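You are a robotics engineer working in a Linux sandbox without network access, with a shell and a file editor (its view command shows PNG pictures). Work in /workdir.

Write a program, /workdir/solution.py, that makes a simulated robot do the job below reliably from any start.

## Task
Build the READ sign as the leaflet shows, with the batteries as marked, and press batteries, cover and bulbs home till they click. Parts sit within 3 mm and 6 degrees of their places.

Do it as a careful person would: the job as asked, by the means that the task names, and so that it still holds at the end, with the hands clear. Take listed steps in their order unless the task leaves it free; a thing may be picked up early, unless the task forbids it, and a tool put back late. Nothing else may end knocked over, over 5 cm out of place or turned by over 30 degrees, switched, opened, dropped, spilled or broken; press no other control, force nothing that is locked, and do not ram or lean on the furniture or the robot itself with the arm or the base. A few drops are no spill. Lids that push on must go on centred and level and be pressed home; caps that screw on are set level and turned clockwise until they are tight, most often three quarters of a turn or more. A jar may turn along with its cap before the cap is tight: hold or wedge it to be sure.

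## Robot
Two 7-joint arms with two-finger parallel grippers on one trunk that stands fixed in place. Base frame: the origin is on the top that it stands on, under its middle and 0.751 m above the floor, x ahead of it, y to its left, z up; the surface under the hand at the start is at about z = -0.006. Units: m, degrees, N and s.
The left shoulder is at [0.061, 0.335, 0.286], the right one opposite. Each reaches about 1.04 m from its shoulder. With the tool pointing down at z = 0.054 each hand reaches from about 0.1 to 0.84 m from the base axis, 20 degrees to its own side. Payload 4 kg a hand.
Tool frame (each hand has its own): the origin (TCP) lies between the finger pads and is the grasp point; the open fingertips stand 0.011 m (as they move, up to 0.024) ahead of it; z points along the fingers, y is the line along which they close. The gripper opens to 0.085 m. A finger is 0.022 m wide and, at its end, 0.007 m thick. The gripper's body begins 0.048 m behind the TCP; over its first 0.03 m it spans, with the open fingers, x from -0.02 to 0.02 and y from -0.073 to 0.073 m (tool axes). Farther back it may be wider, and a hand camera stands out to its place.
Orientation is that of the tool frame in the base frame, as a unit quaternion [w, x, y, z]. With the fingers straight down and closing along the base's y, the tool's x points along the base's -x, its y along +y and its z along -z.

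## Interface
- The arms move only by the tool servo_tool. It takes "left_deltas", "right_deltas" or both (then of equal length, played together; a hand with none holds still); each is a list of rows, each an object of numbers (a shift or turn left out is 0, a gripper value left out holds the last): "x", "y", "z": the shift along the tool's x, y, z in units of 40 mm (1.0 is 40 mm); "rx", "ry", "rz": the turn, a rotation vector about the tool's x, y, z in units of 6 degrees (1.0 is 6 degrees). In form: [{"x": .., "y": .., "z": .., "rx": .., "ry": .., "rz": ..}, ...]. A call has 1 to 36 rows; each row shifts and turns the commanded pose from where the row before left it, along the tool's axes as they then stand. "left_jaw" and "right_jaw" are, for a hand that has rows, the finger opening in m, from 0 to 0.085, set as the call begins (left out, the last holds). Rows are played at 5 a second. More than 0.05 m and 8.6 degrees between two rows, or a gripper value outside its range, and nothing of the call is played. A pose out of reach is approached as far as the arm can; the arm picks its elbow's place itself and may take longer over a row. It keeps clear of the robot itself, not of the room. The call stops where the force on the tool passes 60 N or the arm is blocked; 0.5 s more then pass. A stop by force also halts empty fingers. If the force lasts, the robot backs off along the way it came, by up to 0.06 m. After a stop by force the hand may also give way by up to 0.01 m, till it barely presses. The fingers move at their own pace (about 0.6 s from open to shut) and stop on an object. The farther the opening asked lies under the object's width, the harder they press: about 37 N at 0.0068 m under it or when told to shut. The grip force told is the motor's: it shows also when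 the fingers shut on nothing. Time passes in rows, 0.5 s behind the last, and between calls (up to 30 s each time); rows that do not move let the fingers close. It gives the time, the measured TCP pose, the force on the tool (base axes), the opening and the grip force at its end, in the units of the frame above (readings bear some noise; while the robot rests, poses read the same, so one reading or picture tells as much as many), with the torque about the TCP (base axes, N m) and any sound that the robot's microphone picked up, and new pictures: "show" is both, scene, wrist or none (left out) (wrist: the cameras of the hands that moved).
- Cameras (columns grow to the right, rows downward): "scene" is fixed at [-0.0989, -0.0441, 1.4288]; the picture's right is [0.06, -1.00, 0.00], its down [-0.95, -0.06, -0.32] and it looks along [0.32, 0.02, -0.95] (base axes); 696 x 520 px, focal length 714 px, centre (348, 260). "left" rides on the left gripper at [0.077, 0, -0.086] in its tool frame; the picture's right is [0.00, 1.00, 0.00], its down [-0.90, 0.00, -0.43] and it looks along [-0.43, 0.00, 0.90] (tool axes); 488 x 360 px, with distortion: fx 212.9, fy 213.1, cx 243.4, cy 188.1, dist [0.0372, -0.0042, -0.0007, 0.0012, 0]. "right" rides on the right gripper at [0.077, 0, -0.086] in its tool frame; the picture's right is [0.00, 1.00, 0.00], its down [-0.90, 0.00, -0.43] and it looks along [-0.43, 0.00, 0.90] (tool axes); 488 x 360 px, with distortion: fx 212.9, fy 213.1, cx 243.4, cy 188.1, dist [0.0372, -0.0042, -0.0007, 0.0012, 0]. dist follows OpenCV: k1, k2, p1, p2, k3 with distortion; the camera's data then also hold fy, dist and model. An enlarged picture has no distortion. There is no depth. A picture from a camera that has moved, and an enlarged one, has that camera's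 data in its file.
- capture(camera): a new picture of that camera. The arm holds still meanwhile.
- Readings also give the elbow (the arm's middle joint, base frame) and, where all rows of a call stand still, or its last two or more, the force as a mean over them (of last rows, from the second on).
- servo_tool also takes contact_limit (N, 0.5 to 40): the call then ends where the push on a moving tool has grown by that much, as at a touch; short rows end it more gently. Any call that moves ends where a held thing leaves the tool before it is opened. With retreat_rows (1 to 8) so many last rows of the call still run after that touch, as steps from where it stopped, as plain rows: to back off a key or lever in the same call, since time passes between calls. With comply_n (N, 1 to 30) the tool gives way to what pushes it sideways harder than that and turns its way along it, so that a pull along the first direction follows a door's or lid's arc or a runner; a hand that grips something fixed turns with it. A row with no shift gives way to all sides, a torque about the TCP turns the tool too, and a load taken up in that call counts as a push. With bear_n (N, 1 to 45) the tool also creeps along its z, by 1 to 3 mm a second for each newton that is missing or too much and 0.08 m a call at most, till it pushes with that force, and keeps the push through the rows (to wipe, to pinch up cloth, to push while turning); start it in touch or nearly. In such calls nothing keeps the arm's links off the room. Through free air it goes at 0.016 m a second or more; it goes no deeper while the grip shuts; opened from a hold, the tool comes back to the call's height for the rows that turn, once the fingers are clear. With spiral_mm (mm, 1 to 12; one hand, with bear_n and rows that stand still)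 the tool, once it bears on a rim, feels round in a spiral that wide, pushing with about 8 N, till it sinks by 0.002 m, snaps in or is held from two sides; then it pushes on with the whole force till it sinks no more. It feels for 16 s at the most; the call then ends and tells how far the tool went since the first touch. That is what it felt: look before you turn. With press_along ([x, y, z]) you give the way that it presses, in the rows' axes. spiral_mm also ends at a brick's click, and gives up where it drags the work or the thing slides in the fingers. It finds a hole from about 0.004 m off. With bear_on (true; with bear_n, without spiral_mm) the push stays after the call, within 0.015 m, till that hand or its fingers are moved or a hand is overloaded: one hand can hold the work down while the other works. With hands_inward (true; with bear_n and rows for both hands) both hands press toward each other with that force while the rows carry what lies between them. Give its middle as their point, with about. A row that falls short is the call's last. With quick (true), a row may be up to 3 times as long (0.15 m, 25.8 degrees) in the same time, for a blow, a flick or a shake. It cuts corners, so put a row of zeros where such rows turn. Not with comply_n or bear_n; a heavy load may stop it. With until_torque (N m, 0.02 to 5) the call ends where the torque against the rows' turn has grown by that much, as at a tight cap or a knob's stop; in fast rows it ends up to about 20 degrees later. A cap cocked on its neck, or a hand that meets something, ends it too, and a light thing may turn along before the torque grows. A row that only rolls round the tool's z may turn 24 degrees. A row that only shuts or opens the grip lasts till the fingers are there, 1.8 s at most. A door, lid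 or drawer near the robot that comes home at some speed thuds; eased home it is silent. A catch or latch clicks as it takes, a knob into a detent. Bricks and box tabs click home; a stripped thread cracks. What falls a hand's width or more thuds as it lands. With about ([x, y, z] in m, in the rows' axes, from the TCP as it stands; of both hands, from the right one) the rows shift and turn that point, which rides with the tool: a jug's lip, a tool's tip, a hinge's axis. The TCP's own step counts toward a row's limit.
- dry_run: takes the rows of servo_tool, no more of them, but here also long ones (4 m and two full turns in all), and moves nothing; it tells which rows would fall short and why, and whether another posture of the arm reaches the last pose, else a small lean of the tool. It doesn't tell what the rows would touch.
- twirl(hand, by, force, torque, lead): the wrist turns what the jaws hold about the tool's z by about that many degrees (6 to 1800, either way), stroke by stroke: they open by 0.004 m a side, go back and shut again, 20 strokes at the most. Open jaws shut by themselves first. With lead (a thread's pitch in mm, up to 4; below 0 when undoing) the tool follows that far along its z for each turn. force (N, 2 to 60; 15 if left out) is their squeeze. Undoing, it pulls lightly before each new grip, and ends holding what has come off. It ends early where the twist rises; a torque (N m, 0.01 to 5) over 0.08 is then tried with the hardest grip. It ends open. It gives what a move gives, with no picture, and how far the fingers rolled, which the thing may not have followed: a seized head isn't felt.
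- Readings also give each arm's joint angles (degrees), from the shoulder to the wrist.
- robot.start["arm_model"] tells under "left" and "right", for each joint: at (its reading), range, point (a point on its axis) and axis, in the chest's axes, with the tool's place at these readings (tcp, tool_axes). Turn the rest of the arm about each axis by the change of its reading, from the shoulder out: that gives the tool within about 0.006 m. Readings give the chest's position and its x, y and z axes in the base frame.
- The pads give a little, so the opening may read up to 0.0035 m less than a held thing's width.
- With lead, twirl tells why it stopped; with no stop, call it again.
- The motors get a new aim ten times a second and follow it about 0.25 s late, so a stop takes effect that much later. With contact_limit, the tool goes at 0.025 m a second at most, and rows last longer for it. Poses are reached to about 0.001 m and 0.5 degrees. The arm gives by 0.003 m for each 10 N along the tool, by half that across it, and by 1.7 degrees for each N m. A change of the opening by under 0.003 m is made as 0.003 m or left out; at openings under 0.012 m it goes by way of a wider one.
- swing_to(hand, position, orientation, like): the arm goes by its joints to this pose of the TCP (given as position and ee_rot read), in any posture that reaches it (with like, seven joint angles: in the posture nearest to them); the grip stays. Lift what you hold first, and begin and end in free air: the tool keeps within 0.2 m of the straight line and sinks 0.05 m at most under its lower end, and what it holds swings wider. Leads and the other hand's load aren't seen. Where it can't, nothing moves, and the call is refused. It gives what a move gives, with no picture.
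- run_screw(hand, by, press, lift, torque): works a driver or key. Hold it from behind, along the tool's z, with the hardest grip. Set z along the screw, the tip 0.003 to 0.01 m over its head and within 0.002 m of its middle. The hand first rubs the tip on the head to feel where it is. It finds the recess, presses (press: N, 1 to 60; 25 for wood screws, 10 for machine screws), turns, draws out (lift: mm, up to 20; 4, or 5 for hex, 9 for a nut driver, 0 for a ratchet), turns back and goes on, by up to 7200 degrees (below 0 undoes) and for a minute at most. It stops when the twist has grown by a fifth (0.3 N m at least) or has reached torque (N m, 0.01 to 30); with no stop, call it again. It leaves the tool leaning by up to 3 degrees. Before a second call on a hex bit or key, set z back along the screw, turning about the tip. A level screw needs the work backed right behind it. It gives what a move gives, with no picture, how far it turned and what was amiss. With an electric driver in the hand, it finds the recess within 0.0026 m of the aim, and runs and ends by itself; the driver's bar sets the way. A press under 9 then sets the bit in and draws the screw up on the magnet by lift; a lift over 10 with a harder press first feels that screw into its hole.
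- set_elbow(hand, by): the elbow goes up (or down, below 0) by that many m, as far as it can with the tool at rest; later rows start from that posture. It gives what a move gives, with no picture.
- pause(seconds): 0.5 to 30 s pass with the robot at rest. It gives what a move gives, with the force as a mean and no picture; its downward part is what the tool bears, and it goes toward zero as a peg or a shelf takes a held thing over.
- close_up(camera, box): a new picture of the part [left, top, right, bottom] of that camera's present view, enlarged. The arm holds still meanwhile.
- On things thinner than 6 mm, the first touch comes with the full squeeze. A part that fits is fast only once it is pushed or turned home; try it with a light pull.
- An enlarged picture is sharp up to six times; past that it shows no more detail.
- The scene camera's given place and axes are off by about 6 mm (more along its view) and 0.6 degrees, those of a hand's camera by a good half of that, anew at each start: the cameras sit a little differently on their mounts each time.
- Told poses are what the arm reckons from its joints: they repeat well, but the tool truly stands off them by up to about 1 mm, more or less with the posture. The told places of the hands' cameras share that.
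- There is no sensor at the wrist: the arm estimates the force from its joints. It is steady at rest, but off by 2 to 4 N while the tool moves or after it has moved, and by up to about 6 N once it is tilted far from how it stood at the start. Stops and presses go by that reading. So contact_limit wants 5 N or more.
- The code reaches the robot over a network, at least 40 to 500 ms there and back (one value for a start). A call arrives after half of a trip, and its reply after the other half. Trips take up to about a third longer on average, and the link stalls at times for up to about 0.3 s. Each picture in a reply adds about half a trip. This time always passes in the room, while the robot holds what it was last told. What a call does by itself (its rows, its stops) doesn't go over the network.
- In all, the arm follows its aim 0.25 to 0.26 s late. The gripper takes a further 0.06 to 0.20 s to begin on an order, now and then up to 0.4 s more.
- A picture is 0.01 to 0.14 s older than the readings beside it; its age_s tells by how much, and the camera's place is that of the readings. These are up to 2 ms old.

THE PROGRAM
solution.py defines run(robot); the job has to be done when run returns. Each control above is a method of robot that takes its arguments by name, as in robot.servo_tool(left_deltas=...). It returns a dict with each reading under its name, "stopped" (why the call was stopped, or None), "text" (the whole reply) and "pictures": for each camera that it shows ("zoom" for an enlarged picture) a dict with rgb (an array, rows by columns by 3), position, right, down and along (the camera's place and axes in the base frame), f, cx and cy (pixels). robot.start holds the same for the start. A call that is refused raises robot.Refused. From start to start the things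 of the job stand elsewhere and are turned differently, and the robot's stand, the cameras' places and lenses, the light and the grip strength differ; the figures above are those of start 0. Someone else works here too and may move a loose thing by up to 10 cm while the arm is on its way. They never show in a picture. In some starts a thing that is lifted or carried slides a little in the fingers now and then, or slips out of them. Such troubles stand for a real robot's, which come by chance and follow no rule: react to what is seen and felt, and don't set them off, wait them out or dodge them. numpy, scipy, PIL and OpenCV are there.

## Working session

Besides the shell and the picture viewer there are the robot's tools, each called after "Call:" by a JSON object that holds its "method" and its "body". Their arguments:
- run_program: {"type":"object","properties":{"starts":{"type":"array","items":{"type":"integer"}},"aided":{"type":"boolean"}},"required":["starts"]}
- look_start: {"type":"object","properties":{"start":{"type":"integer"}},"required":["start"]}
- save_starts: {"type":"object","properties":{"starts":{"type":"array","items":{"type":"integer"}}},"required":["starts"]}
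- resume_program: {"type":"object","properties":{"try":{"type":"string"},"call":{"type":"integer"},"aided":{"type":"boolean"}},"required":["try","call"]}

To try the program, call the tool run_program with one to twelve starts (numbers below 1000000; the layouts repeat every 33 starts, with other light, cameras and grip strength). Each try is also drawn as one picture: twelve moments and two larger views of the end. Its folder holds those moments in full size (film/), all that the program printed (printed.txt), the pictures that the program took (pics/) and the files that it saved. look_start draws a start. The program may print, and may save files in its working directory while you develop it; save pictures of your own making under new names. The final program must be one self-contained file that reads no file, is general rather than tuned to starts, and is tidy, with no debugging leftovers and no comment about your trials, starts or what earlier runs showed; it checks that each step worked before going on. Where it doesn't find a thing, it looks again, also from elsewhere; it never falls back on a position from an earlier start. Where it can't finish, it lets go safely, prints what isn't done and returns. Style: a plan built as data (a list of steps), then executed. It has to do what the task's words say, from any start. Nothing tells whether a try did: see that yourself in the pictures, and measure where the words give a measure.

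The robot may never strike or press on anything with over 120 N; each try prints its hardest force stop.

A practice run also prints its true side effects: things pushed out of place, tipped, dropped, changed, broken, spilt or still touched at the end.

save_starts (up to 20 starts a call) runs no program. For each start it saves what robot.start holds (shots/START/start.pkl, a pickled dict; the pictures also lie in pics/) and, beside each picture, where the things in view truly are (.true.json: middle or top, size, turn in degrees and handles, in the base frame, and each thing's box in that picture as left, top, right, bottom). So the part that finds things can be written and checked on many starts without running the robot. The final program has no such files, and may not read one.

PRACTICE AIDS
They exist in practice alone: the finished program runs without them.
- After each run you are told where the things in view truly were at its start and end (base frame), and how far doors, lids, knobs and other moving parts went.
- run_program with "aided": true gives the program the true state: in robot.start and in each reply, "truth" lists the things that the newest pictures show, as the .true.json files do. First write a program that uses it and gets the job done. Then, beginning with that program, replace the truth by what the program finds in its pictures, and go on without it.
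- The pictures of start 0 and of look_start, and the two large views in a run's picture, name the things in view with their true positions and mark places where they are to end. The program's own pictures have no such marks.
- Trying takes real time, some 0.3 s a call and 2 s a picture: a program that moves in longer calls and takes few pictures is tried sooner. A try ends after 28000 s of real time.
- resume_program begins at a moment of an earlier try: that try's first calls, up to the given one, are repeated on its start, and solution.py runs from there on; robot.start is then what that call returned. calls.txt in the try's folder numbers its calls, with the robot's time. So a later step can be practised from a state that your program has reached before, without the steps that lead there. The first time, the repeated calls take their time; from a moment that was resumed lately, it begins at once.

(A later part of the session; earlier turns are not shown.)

```bash
cd /workdir && ls src dev runs | head -100 && wc -l src/* && cat dev/mk.sh
```

```text
dev:
allt.pkl
c28.py
cal0.py
cal007.pkl
dbg.py
ed.py
exp_lib.py
frames.pkl
hooks.py
lay.py
lg
lib0.py
load.py
mk.sh
mont.py
pm.py
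reg.py
s28.py
syn.py
x1.py
x2.py
x3.py

runs:
003_start2
004_start0
005_start0
006_start0
007_start11
007_start2
007_start28
008_start28
009_start28
010_start28
011_start28
012_start28
013_start0
013_start10
013_start12
013_start25
013_start6
013_start8
014_start10
014_start12
014_start6
014_start8
015_start28
015_start3
015_start7
016_start12
016_start25
016_start28
016_start3
016_start7
016_start8
017_start33
017_start39
017_start41
017_start45
017_start47
017_start49
017_start52
017_start57
017_start58
017_start63
018_start34
018_start35
018_start37
018_start38
018_start42
018_start43
018_start44
018_start46
018_start47
018_start48
018_start50
018_start51
019_start46

src:
10_geometry.py
20_arm.py
40_vision.py
45_kit.py
46_parts.py
47_finding.py
48_plan.py
50_rig.py
60_sign.py
70_bench.py
75_lookout.py
80_planner.py
90_builder.py
   203 src/10_geometry.py
   140 src/20_arm.py
   214 src/40_vision.py
    40 src/45_kit.py
   135 src/46_parts.py
   211 src/47_finding.py
    33 src/48_plan.py
   310 src/50_rig.py
    98 src/60_sign.py
   186 src/70_bench.py
   144 src/75_lookout.py
   264 src/80_planner.py
   247 src/90_builder.py
  2225 total
#!/bin/sh
cd /workdir; if [ "$1" = final ]; then cat src/*.py > solution.py; else cat src/*.py dev/hooks.py "$@" > solution.py; fi; python3 -c "import ast;ast.parse(open('solution.py').read())"; wc -l solution.py
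```

```bash
cd /workdir && cat src/10_geometry.py src/20_arm.py
```

```text
"""Builds the READ sign: batteries, cover, letters and bulbs, in the leaflet's order.

Lengths are in m, angles in degrees, forces in N. A pose is a 4 x 4 matrix; most
functions also take stacks of poses.
"""
import copy
import itertools
from contextlib import suppress
from dataclasses import dataclass, field, replace

import cv2
import numpy as np
from scipy import ndimage
from scipy.optimize import least_squares
from scipy.sparse.csgraph import dijkstra
from scipy.spatial.transform import Rotation

# ---------------------------------------------------------------- geometry

X, Y, Z = np.eye(3)
ORIGIN = np.zeros(3)
DOWN = np.diag([1.0, -1.0, -1.0])  # fingers down, hand camera toward +x


def norm(v):
    return np.linalg.norm(v, axis=-1)


def unit(v):
    return v / np.maximum(norm(v), 1e-12)[..., None]


def dot(a, b):
    return np.sum(a * b, axis=-1)


def heading(v):
    return np.degrees(np.arctan2(v[..., 1], v[..., 0]))


def angle_between(a, b):
    return np.degrees(np.arccos(np.clip(dot(unit(a), unit(b)), -1, 1)))


def rotation(vector):
    """Rotation matrices of rotation vectors."""
    vector = np.asarray(vector, float)
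    flat = Rotation.from_rotvec(vector.reshape(-1, 3), degrees=True).as_matrix()
    return flat.reshape(vector.shape + (3,))


def rotation_vector(matrix):
    return Rotation.from_matrix(matrix).as_rotvec(degrees=True)


def turn(axis, degrees):
    return rotation(np.asarray(degrees, float)[..., None] * axis)


def shortest_turn(a, b):
    """The least rotation that takes direction a to direction b."""
    return turn(unit(np.cross(a, b)), angle_between(a, b))


def pose(position=ORIGIN, axes=np.eye(3)):
    position = np.asarray(position, float)
    out = np.zeros(np.broadcast_shapes(position.shape[:-1], axes.shape[:-2]) + (4, 4))
    out[..., :3, :3], out[..., :3, 3], out[..., 3, 3] = axes, position, 1
    return out


def place_of(frame):
    return frame[..., :3, 3]


def axes_of(frame):
    return frame[..., :3, :3]


def inverse(frame):
    back = np.swapaxes(axes_of(frame), -1, -2)
    return pose(-(back @ place_of(frame)[..., None])[..., 0], back)


def apply(frame, points):
    """Points (n, 3) given in a frame, as seen from outside it."""
    return points @ np.swapaxes(axes_of(frame), -1, -2) + place_of(frame)[..., None, :]


def at(frame, point):
    return axes_of(frame) @ np.asarray(point, float) + place_of(frame)


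def shifted(frame, by):
    return pose(place_of(frame) + by, axes_of(frame))


def nudged(frame, change):
    """A frame moved by a shift and a rotation vector along its own axes."""
    return frame @ pose(change[:3], rotation(change[3:6]))


def slid(frame, change):
    """A frame moved along its x and y and turned about its z."""
    return frame @ pose([change[0], change[1], 0], turn(Z, change[2]))


def gap(a, b):
    """Distance and angle between two poses."""
    step = inverse(a) @ b
    return norm(place_of(step)), norm(rotation_vector(axes_of(step)))


def combinations(*choices):
    """One column for each list of choices, with a row for each way to combine them."""
    return np.array(list(itertools.product(*choices)), float).T


def circle(radius, count=32):
    return turn(Z, np.arange(count) * 360 / count) @ (radius * X)


def sphere(radius, count):
    """Points spread evenly over a ball."""
    height = np.linspace(-1, 1, count)[:, None]
    return radius * (height * Z + np.sqrt(1 - height ** 2) * (turn(Z, 137.508 * np.arange(count)) @ X))


@dataclass
class Solid:
    """A box with rounded edges; a flat one is a capsule or a ball."""
    frame: np.ndarray
    half: np.ndarray
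    radius: float = 0.0

    @classmethod
    def box(cls, low, high, radius=0.0):
        low, high = np.array(low, float), np.array(high, float)
        return cls(pose((low + high) / 2), (high - low) / 2 - radius, radius)

    @classmethod
    def rod(cls, a, b, radius):
        a, b = np.array(a, float), np.array(b, float)
        return cls(pose((a + b) / 2, shortest_turn(Z, b - a)), Z * norm(b - a) / 2, radius)

    def within(self, frame):
        return replace(self, frame=frame @ self.frame)

    def grown(self, by):
        return replace(self, radius=self.radius + by)

    def beyond_faces(self, local):
        return np.abs(local) - self.half

    def distance(self, points):
        out = self.beyond_faces((points - place_of(self.frame)) @ axes_of(self.frame))
        return norm(np.maximum(out, 0)) + np.minimum(out.max(-1), 0) - self.radius


class Cylinder(Solid):
    """The cylinder along z that fills the box."""

    def beyond_faces(self, local):
        return np.stack([norm(local[..., :2]), np.abs(local[..., 2])], -1) - self.half[1:]


def balls_in(low, high, radius):
    """Rows of (x, y, z, radius) that fill a box."""
    spans = []
    for a, b in zip(np.minimum(low, high) + radius, np.maximum(low, high) - radius):
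        count = int(np.ceil((b - a) / (1.7 * radius) - 1e-6)) + 1
        spans.append(np.linspace(a, b, count) if count > 1 else [(a + b) / 2])
    return combinations(*spans, [radius]).T


def moved_balls(frame, balls):
    centres = apply(frame, balls[:, :3])
    return np.concatenate([centres, np.broadcast_to(balls[:, 3:], centres.shape[:-1] + (1,))], -1)


def clearances(balls, solids, cap=0.06):
    """How far each ball is from the nearest solid, up to cap."""
    flat = balls.reshape(-1, 4)
    room = np.full(len(flat), cap)
    columns = np.ascontiguousarray(flat.T)
    low = (columns[:3] - columns[3]).min(1, initial=np.inf)
    high = (columns[:3] + columns[3]).max(1, initial=-np.inf)
    for solid in solids:
        reach = np.abs(axes_of(solid.frame)) @ solid.half + solid.radius + cap
        if np.any((place_of(solid.frame) - reach > high) | (place_of(solid.frame) + reach < low)):
            continue
        near = np.ones(len(flat), bool)
        for column, middle, span in zip(columns, place_of(solid.frame), reach):
            near &= np.abs(column - middle) < span + columns[3]
        close = flat[near]
        room[near] = np.minimum(room[near], solid.distance(close[:, :3]) - close[:, 3])
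    return room.reshape(balls.shape[:-1])


def clearance(balls, solids, cap=0.06):
    return clearances(balls, solids, cap).min(-1)


# ---------------------------------------------------------------- the robot's build

HANDS = ("left", "right")
OTHER = {"left": "right", "right": "left"}
WIDEST_JAW = 0.085
CAMERA_MAST = [Solid.rod([0, 0, 0.1], [-0.24, 0, 1.0], 0.025),
               Solid.box([-0.12, -0.03, 0.06], [0.085, 0.03, 0.125]),
               Solid.box([-0.065, -0.065, -0.05], [0.065, 0.065, 0.08], 0.03)]
BEHIND_MAST = Solid.box([-1, -0.02, -0.3], [0, 0.02, 1]).within(pose([0, 0, 0.1], turn(Y, -15)))


def fingertip(jaw):
    """How far the fingertips stand ahead of the TCP at this opening."""
    return np.sqrt(0.0571 ** 2 - (jaw / 2 - 0.0052) ** 2) - 0.0324


def finger_balls(jaw):
    """The two pads and their backs, in the tool frame."""
    inner, tip = jaw / 2, fingertip(jaw)
    one = np.vstack([
        balls_in([-0.0113, inner, tip - 0.003], [0.0113, inner + 0.0075, tip + 0.0003], 0.0019),
        balls_in([-0.011, inner, tip - 0.037], [0.011, inner + 0.0075, tip - 0.002], 0.00375),
        balls_in([-0.0075, inner + 0.005, tip - 0.04], [0.0075, inner + 0.0142, tip - 0.004], 0.0046)])
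    return np.vstack([one, one * [1, -1, 1, 1]])


def gripper_balls(jaw):
    """Knuckles, palm, cameras and wrist, in the tool frame."""
    inner, tip = jaw / 2, fingertip(jaw)
    link = np.linspace([0.006, inner + 0.025, tip - 0.05, 0.009],
                       [0.006, min(0.061, 0.052 + inner / 2), -0.062 - 0.55 * inner, 0.01], 5)
    one = np.vstack([
        balls_in([-0.02, inner, tip - 0.051], [0.02, inner + 0.016, tip - 0.036], 0.008),
        balls_in([-0.02, 0.6 * inner, tip - 0.07], [0.02, 0.6 * inner + 0.02, tip - 0.05], 0.01),
        link, link * [-1, 1, 1, 1]])
    return np.vstack([
        one, one * [1, -1, 1, 1],
        balls_in([-0.021, -0.044, -0.11], [0.021, 0.044, -0.048], 0.021),
        balls_in([-0.058, -0.02, -0.121], [-0.03, 0.02, -0.079], 0.012),
        balls_in([0.03, -0.048, -0.172], [0.083, 0.048, -0.138], 0.017),
        balls_in([-0.042, -0.042, -0.3], [0.042, 0.042, -0.085], 0.042),
        [[0.081, 0, -0.099, 0.021], [0.052, 0, -0.115, 0.012]]])


def hand_balls(jaw):
    return np.vstack([finger_balls(jaw), gripper_balls(jaw)])


def gripper_solids(jaw):
    """What of a hand can hide things from its own camera, in the tool frame."""
    inner, tip = jaw / 2, fingertip(jaw)
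    one = [Solid.box([-0.011, inner, tip - 0.038], [0.011, inner + 0.0075, tip]),
           Solid.box([-0.0075, inner, tip - 0.04], [0.0075, inner + 0.014, tip - 0.004]),
           Solid.box([-0.02, inner, tip - 0.1], [0.02, inner + 0.034, tip - 0.037], 0.006),
           Solid.rod([0, inner + 0.025, tip - 0.052], [0, 0.057, -0.062 - 0.55 * inner], 0.014)]
    palm = Solid.box([-0.02, -0.043, -0.1], [0.02, 0.043, -0.048], 0.008)
    return [palm] + one + [solid.within(pose(axes=turn(Z, 180))) for solid in one]


class Arm:
    """Kinematics of one arm, in the base frame."""

    def __init__(self, model, chest):
        self.known = np.array(model["at"])
        self.limits = np.array(model["range"]).T
        self.points = apply(chest, np.array(model["point"]))
        self.axes = unit(np.array(model["axis"]) @ axes_of(chest).T)
        self.tool = chest @ pose(model["tcp"], rotation(rotation_vector(np.array(model["tool_axes"]).T)))
        points, axes, tool = self.forward(np.zeros(7))
        self.shoulder = np.r_[points[0, :2], points[1, 2]]
        self.lengths = np.diff([points[1, 2], points[3, 2], points[5, 2], tool[2, 3]])
        self.signs = np.sign(axes.sum(-1))
        self.upright_axes = axes_of(tool)

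    def forward(self, joints):
        """Each joint's place and axis, and the tool's pose."""
        chain, points, axes = pose(np.zeros(joints.shape[:-1] + (3,))), [], []
        for i, (point, axis) in enumerate(zip(self.points, self.axes)):
            points.append(at(chain, point))
            axes.append(axes_of(chain) @ axis)
            swing = turn(axis, joints[..., i] - self.known[i])
            chain = chain @ pose(point - swing @ point, swing)
        return np.stack(points, -2), np.stack(axes, -2), chain @ self.tool

    def follow(self, joints, target, steps=4):
        """The joint angles near the given ones that reach the target, and whether they do."""
        for step in range(steps + 1):
            points, axes, tool = self.forward(joints)
            twist = np.cross(axes_of(tool), axes_of(target), axis=-2).sum(-1) / 2
            miss = np.concatenate([place_of(target) - place_of(tool), 0.3 * twist], -1)
            if step < steps:
                slope = np.concatenate([np.cross(axes, place_of(tool)[..., None, :] - points), 0.3 * axes], -1)
                damped = np.swapaxes(slope, -1, -2) @ slope + 1e-4 * np.eye(6)
                joints = joints + np.degrees(slope @ np.linalg.solve(damped, miss[..., None]))[..., 0]
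        return joints, norm(miss) < 0.001

    def postures(self, targets, swivels):
        """Joint angles (target, swivel, 7) with the elbow swung so far from its highest place."""
        upper, fore, hand = self.lengths
        targets = targets[:, None]
        reach = place_of(targets) - hand * targets[..., :3, 2] - self.shoulder
        span, out = np.clip(norm(reach), 0.15, upper + fore - 0.002), unit(reach)
        hinge = (turn(out, swivels) @ unit(np.cross(Z, out))[..., None])[..., 0]
        lift = np.degrees(np.arccos((upper ** 2 + span ** 2 - fore ** 2) / (2 * upper * span)))
        bend = np.degrees(np.arccos((span ** 2 - upper ** 2 - fore ** 2) / (2 * upper * fore)))
        along = (turn(hinge, -lift) @ out[..., None])[..., 0]
        shoulder = np.stack([np.cross(hinge, along), hinge, along], -1)
        wrist = np.swapaxes(shoulder @ turn(Y, bend), -1, -2) @ axes_of(targets) @ self.upright_axes.T
        joints = np.stack([*self.ball_joint(shoulder), bend + 0 * swivels, *self.ball_joint(wrist)], -1)
        twisted = np.abs(joints[..., 2]) > 90
        joints[twisted, :3] = (joints[twisted, :3] * [1, -1, 1] + [0, 180, 0]) % 360 - 180
        return self.follow(joints * self.signs, targets, 2)

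    @staticmethod
    def ball_joint(axes):
        return heading(axes[..., 2]), angle_between(axes[..., 2], Z), heading(axes[..., 2, :] * [-1, 1, 1])

    def slack(self, joints):
        """How far each joint is from its nearer limit."""
        return np.minimum(joints - self.limits[0], self.limits[1] - joints)

    def link_balls(self, points):
        """The elbow and the forearm."""
        shares = np.linspace(0, 1, 7)[:, None]
        centres = points[..., 3:4, :] * (1 - shares) + points[..., 5:6, :] * shares
        return np.concatenate([centres, np.full(centres.shape[:-1] + (1,), 0.056)], -1)

    def foot(self):
        x, y, z = self.shoulder
        return [Solid.rod([x, y, 0], [x, y, 0.15], 0.049), Solid.rod([x, y, 0.22], [x, y, z], 0.068),
                Solid.box([x - 0.056, y - 0.056, -0.02], [x + 0.056, y + 0.056, 0.003])]

    def solids(self, joints):
        """The arm up to its gripper."""
        points, _, tool = self.forward(joints)
        return [Solid.rod(points[1], points[3], 0.062), Solid.rod(points[3], points[5], 0.056),
                Solid.rod(points[5], at(tool, -0.12 * Z), 0.045),
                Solid.box([-0.06, -0.05, -0.175], [0.1, 0.05, -0.075], 0.02).within(tool)]
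```

```bash
cd /workdir && cat src/80_planner.py
```

```text
# ---------------------------------------------------------------- choosing grips

RELEASE = 0.005  # how much wider than a part the fingers open to let go of it
ABOVE = 0.04  # from this height the hand comes straight down on its goal
# Room between the open pads and the part, how far the closing pads turn the part, and the cost.
STRAIGHT_GRIPS = [(0.012, 0, 0), (0.008, 0, 0.7), (0.004, 0, 2)]
TURNING_GRIPS = [(0.008 + 0.0009 * abs(twist), twist, abs(twist) / 2) for twist in (-12, 12, -24, 24, -36, 36)]


@dataclass
class Grip:
    """A way to take hold of a part, or a stack of such ways."""
    tool: np.ndarray  # the tool's pose as the fingers close
    in_part: np.ndarray  # the same once they hold the part, in its frame
    width: float
    opening: float

    def __getitem__(self, index):
        return Grip(*(values[index] for values in vars(self).values()))


@dataclass
class Move:
    """Which hand takes a part how, and the pose that it takes it to."""
    part: Part
    hand: str
    grip: Grip
    goal: np.ndarray
    cost: float
    seat: Seat = None  # None where the part is only laid down


def lean_of(tools):
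    return angle_between(tools[..., :3, 2], -Z)


def grips_on(part):
    """Many ways to take hold of a part as it lies, and their costs."""
    styles = np.array(STRAIGHT_GRIPS if part.kind.is_round else STRAIGHT_GRIPS + TURNING_GRIPS)
    style, pitch, flip, aside, depth = combinations(
        range(len(styles)), range(-80, 81, 10), [0, 180],
        [0, -0.0035, 0.0035, -0.0065, 0.0065], [0.0035, 0.005, 0.0075, 0.0095, 0.016])
    spare, twist, cost = styles[style.astype(int)].T
    cost = cost + (aside / 0.0035) ** 2 + (0.007 / depth) ** 2
    found = []
    for pinch in part.kind.pinches:
        centre, across = at(part.pose, pinch.centre), axes_of(part.pose) @ pinch.across
        if abs(across[2]) > 0.72:
            continue
        down = unit(across[2] * across - Z)
        axes = np.stack([np.cross(across, down), across, down], -1) @ turn(Y, pitch) @ turn(Z, flip)
        about_centre = pose(axes=axes) @ pose(np.c_[aside, 0 * aside, depth - fingertip(pinch.width)])
        tools = pose(centre, turn(Z, twist)) @ about_centre
        found.append((tools, inverse(part.pose) @ shifted(about_centre, centre), np.full(len(cost), pinch.width),
                      np.minimum(pinch.width + spare, WIDEST_JAW),
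                      cost + pinch.cost + (lean_of(tools) / 40) ** 2 + (across[2] / 0.25) ** 2))
    *columns, cost = (np.concatenate(column) for column in zip(*found))
    grips = Grip(*columns)
    tries = sum(ramp(distance, 0.03, 0.005) * ramp(angle, 45, 10)
                for distance, angle in (gap(tool, grips.tool) for tool in part.tried_grips))
    return grips, np.where(tries < 2.5, cost + 4 * tries, np.inf)


def way_out(tools):
    """Poses on the way from a grip: straight up a little, then back along the fingers."""
    return [tools] + [shifted(tools, 0.015 * Z) @ pose(-back * Z) for back in (0, 0.016, 0.033, 0.05)]


def way_in(goals):
    """Poses on the way down to a goal."""
    return [shifted(goals, height * Z) for height in np.linspace(ABOVE, 0, 3)]


def crowding(tools, jaws, solids):
    """A cost for how near the hand comes to things; infinite where it would touch them."""
    cost, jaws = np.zeros(len(tools)), np.broadcast_to(jaws, len(tools))
    for jaw in np.unique(jaws):
        for balls, least, ample in ((gripper_balls(jaw), 0.003, 0.014), (finger_balls(jaw), 0.0008, 0.004)):
            rows = (jaws == jaw) & np.isfinite(cost)
            room = clearances(moved_balls(tools[rows], balls), solids, ample)
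            cost[rows] += np.where(room.min(1) < least, np.inf, norm(ramp(room, ample, least) ** 2))
    return cost


def worst_crowding(stages):
    """The greatest crowding of each row over stages of (tools, jaws, solids)."""
    cost = np.zeros(len(stages[0][0]))
    for tools, jaws, solids in stages:
        rows = np.isfinite(cost)
        cost[rows] = np.maximum(cost[rows], crowding(tools[rows], np.broadcast_to(jaws, len(cost))[rows], solids))
    return cost


def cheapest_first(cost, size):
    """The indices of the finite costs, in batches."""
    order = np.argsort(cost, kind="stable")[:np.isfinite(cost).sum()]
    return (order[start:start + size] for start in range(0, len(order), size))


class Planner:
    """Finds grips that suit both the place where a part lies and the place where it is to go."""
    EASY = 13  # the cost up to which a move is not worth improving on

    def __init__(self, rig, bench):
        self.rig, self.bench = rig, bench

    def with_reach(self, cost, stages, hands=HANDS):
        """The costs (hand, row) with the strain of the arm's worst posture over stages of tool poses."""
        strain, rows = np.zeros((len(hands), len(cost))), np.isfinite(cost)
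        if rows.any():
            strain[:, rows] = [np.max([self.rig.best_postures(hand, tools[rows], self.bench.solids())[1]
                                       for tools in stages], 0) for hand in hands]
        shoulders = np.array([[self.rig.arms[hand].shoulder] for hand in hands])
        return cost + strain + 2 * norm(place_of(stages[0]) - shoulders) ** 2

    def surroundings(self, part, berth=0.0065):
        """Everything but the part, with the berth that the arms give to the robot's own stand."""
        return self.bench.solids(part) + [solid.grown(berth) for solid in self.rig.stand()]

    def picking_cost(self, part, grips):
        others = self.surroundings(part)
        everything = others + [solid.within(part.pose) for solid in part.kind.solids]
        way = way_out(grips.tool)
        cost = worst_crowding([stage for tools in way
                               for stage in ((tools, grips.width, others), (tools, grips.opening, everything))])
        for width in np.unique(grips.width):
            rows = (grips.width == width) & np.isfinite(cost)
            room = [clearance(moved_balls(grips.in_part[rows], hand_balls(width)), part.kind.solids, 0.001)]
            room += [clearance(moved_balls(tools[rows] @ inverse(grips.in_part[rows]), part.kind.balls),
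                               self.surroundings(part, 0), 0.001) for tools in way[2:]]
            cost[rows] += np.where(np.min(room, 0) < -0.001, np.inf, 0)
        return self.with_reach(cost, [way[0], way[-1]])

    def placing_cost(self, part, tools, widths, hands=HANDS):
        others, way = self.surroundings(part), way_in(tools)
        cost = worst_crowding([(tools, widths, others)] + [(stage, widths + RELEASE, others) for stage in way[::-1]])
        return self.with_reach(cost, [way[0], way[-1]], hands)

    @staticmethod
    def leaning_cost(goals, in_part):
        """The cost (grip, goal) of how far the hand leans at the goal."""
        lean = np.degrees(np.arccos(np.clip(-in_part[..., :3, 2] @ goals[:, 2, :3].T, -1, 1)))
        return np.where(lean < 82, (lean / 30) ** 2, np.inf)

    def move(self, part, goals, goal_cost):
        """A good way to take a part to one of the goals; None if there is none."""
        grips, cost = grips_on(part)
        at_goal = np.concatenate([(self.leaning_cost(goals, some) + goal_cost).min(1)
                                  for some in np.array_split(grips.in_part, 20)])
        best, least, patience = None, np.inf, 8
        for batch in cheapest_first(cost + at_goal, 600):
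            if patience <= 0 or cost[batch[0]] + at_goal[batch[0]] > least - 1:
                break
            patience -= best is not None
            some = grips[batch]
            so_far = ((cost[batch] + self.picking_cost(part, some))[..., None]
                      + self.leaning_cost(goals, some.in_part) + goal_cost)
            for pairs in itertools.islice(cheapest_first(so_far.min(0).ravel(), 300), 4):
                i, j = np.unravel_index(pairs, so_far.shape[1:])
                if so_far[:, i, j].min() > least - 0.5:
                    break
                total = so_far[:, i, j] + self.placing_cost(part, goals[j] @ some.in_part[i], some.width[i])
                if total.min() < least:
                    hand, pair = np.unravel_index(total.argmin(), total.shape)
                    least = total.min()
                    best = Move(part, HANDS[hand], some[i[pair]], goals[j[pair]], least)
        return best

    def move_into(self, part, seat):
        """A move into a seat; None if there is none, or if something lies on the seat."""
        swept = np.vstack([moved_balls(frame, part.kind.balls) for frame in way_in(self.bench.home(seat))])
        if self.bench.loose_near(swept, 0.001, part):
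            return None
        move = self.move(part, *self.seat_goals(seat))
        return move and replace(move, seat=seat)

    def move_aside(self, part):
        return self.move(part, *self.spare_goals(part, place_of(part.pose)))

    def move_halfway(self, part, seat):
        """A move to a free spot from where the part goes straight into its seat; None if there is none."""
        goals, cost = self.spare_goals(part, place_of(part.pose))
        moves, lying = [], part.pose
        for _ in range(6):
            if (move := self.move(part, goals, cost)) is None:
                break
            part.pose = self.bench.settled(part.kind, move.goal)
            onward = self.move_into(part, seat)
            part.pose = lying
            if onward:
                moves.append(replace(move, cost=move.cost + onward.cost))
                if onward.cost < self.EASY:
                    break
            cost = cost + [10 * (gap(part.kind.nearest_alike(goal, move.goal), move.goal)[1] < 40) for goal in goals]
        return min(moves, key=lambda move: move.cost, default=None)

    def obstacles(self, part, seat):
        """The loose parts that stand in the way of taking this one or of putting it into its seat."""
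        tidied = copy.copy(self.bench)
        tidied.parts = [other for other in self.bench.parts if other is part or not other.is_loose]
        planner = Planner(self.rig, tidied)
        move = planner.move_into(part, seat) or planner.move_aside(part)
        if move is None:
            return []
        tools = np.array(way_out(move.grip.tool) + way_in(move.goal @ move.grip.in_part))
        swept = np.vstack([*moved_balls(tools, hand_balls(move.grip.opening)),
                           *moved_balls(tools @ inverse(move.grip.in_part), part.kind.balls)])
        return self.bench.loose_near(swept, 0.003, part)

    def goal_for(self, move, goals, goal_cost, leeway=0.0):
        """The best goal for a part that is held already and may be let go this much too high; or None."""
        tools = goals @ move.grip.in_part
        cost = (goal_cost + self.leaning_cost(goals, move.grip.in_part) + gap(move.goal, goals)[1] / 15
                + self.placing_cost(move.part, shifted(tools, leeway * Z), move.grip.width, [move.hand])[0])
        return goals[cost.argmin()] if np.isfinite(cost.min()) else None

    def seat_goals(self, seat):
        """The poses in which a part fills a seat, and their costs."""
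        return self.bench.home(seat) @ pose(axes=turn(Z, seat.kind.spins)), np.zeros(len(seat.kind.spins))

    def spare_goals(self, part, near):
        """Poses in which a part can lie on a free spot of the mat or the table, and their costs."""
        kind, frame = part.kind, self.bench.frame
        things = self.bench.solids(part)[len(FLOORS):] + self.rig.stand()
        spots = combinations(np.arange(-0.2, 0.17, 0.015), np.arange(-0.42, 0.43, 0.02), [0]).T
        headroom = clearance(moved_balls(frame @ pose(spots), np.array([[0, 0, 0.1, 0]])), things, 0.11)
        spot_cost = norm(apply(frame, spots) - near) / 0.1 + 12 * ramp(headroom, 0.11, 0.03) ** 2
        goals, costs = [], []
        for (rest, unhandy), yaw in itertools.product(kind.rests, turn(Z, ALL_ROUND[::2])):
            points = kind.points @ (yaw @ rest).T
            low, high = (spots + points.min(0))[:, :2], (spots + points.max(0))[:, :2]
            on_mat = np.all((low > MAT_LOW + 0.005) & (high < MAT_HIGH - 0.005), 1)
            beside = np.any((high < MAT_LOW - 0.02) | (low > MAT_HIGH + 0.02), 1)
            poses = frame @ pose(spots + (TABLE * beside - points[:, 2].min())[:, None] * Z, yaw @ rest)
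            room = clearance(moved_balls(poses, kind.balls[::3]), things, 0.04)
            cost = np.where((on_mat | beside) & (room > 0.01), spot_cost + 8 * ramp(room, 0.04, 0.01) ** 2, np.inf)
            goals.extend(poses[cost.argmin()] @ pose(axes=turn(Z, kind.spins)))
            costs.extend([cost.min() + unhandy] * len(kind.spins))
        return np.array(goals), np.array(costs)

    def press(self, part):
        """The hand and the tool pose that put the shut fingertips on top of a part."""
        top = place_of(part.pose) + (part.kind.points @ part.pose[2, :3]).max() * Z
        yaw, lean, roll = combinations(ALL_ROUND, [0, -12, 12, -30, 30, -50, 50], [0, 90])
        axes = axes_of(self.bench.sign) @ turn(Z, yaw) @ turn(Y, lean) @ DOWN @ turn(Z, roll)
        tools = pose(top, axes) @ pose(-fingertip(0) * Z)
        cost = self.placing_cost(part, tools, 0.0) + np.abs(lean) / 3
        if np.isinf(cost.min()):
            raise Setback(f"no room to press the {part.kind.name}")
        hand, best = np.unravel_index(cost.argmin(), cost.shape)
        return HANDS[hand], tools[best]

    def drag(self, part):
        """The same, with the shift along the bench that gives the part most room."""
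        hand, tool = self.press(part)
        things, shifts = self.bench.solids(part)[len(FLOORS):] + self.rig.stand(), circle(0.018, 16)
        room = sum(clearance(moved_balls(shifted(part.pose, share * shifts + lift * Z), part.kind.balls), things)
                   for share, lift in ((0.3, 0), (0.6, 0), (1, 0), (1, 0.09)))
        cost = crowding(shifted(tool, shifts), 0.0, things) - 500 * room
        if np.isinf(cost.min()):
            raise Setback(f"no grip suits the {part.kind.name}")
        return hand, tool, shifts[cost.argmin()]
```

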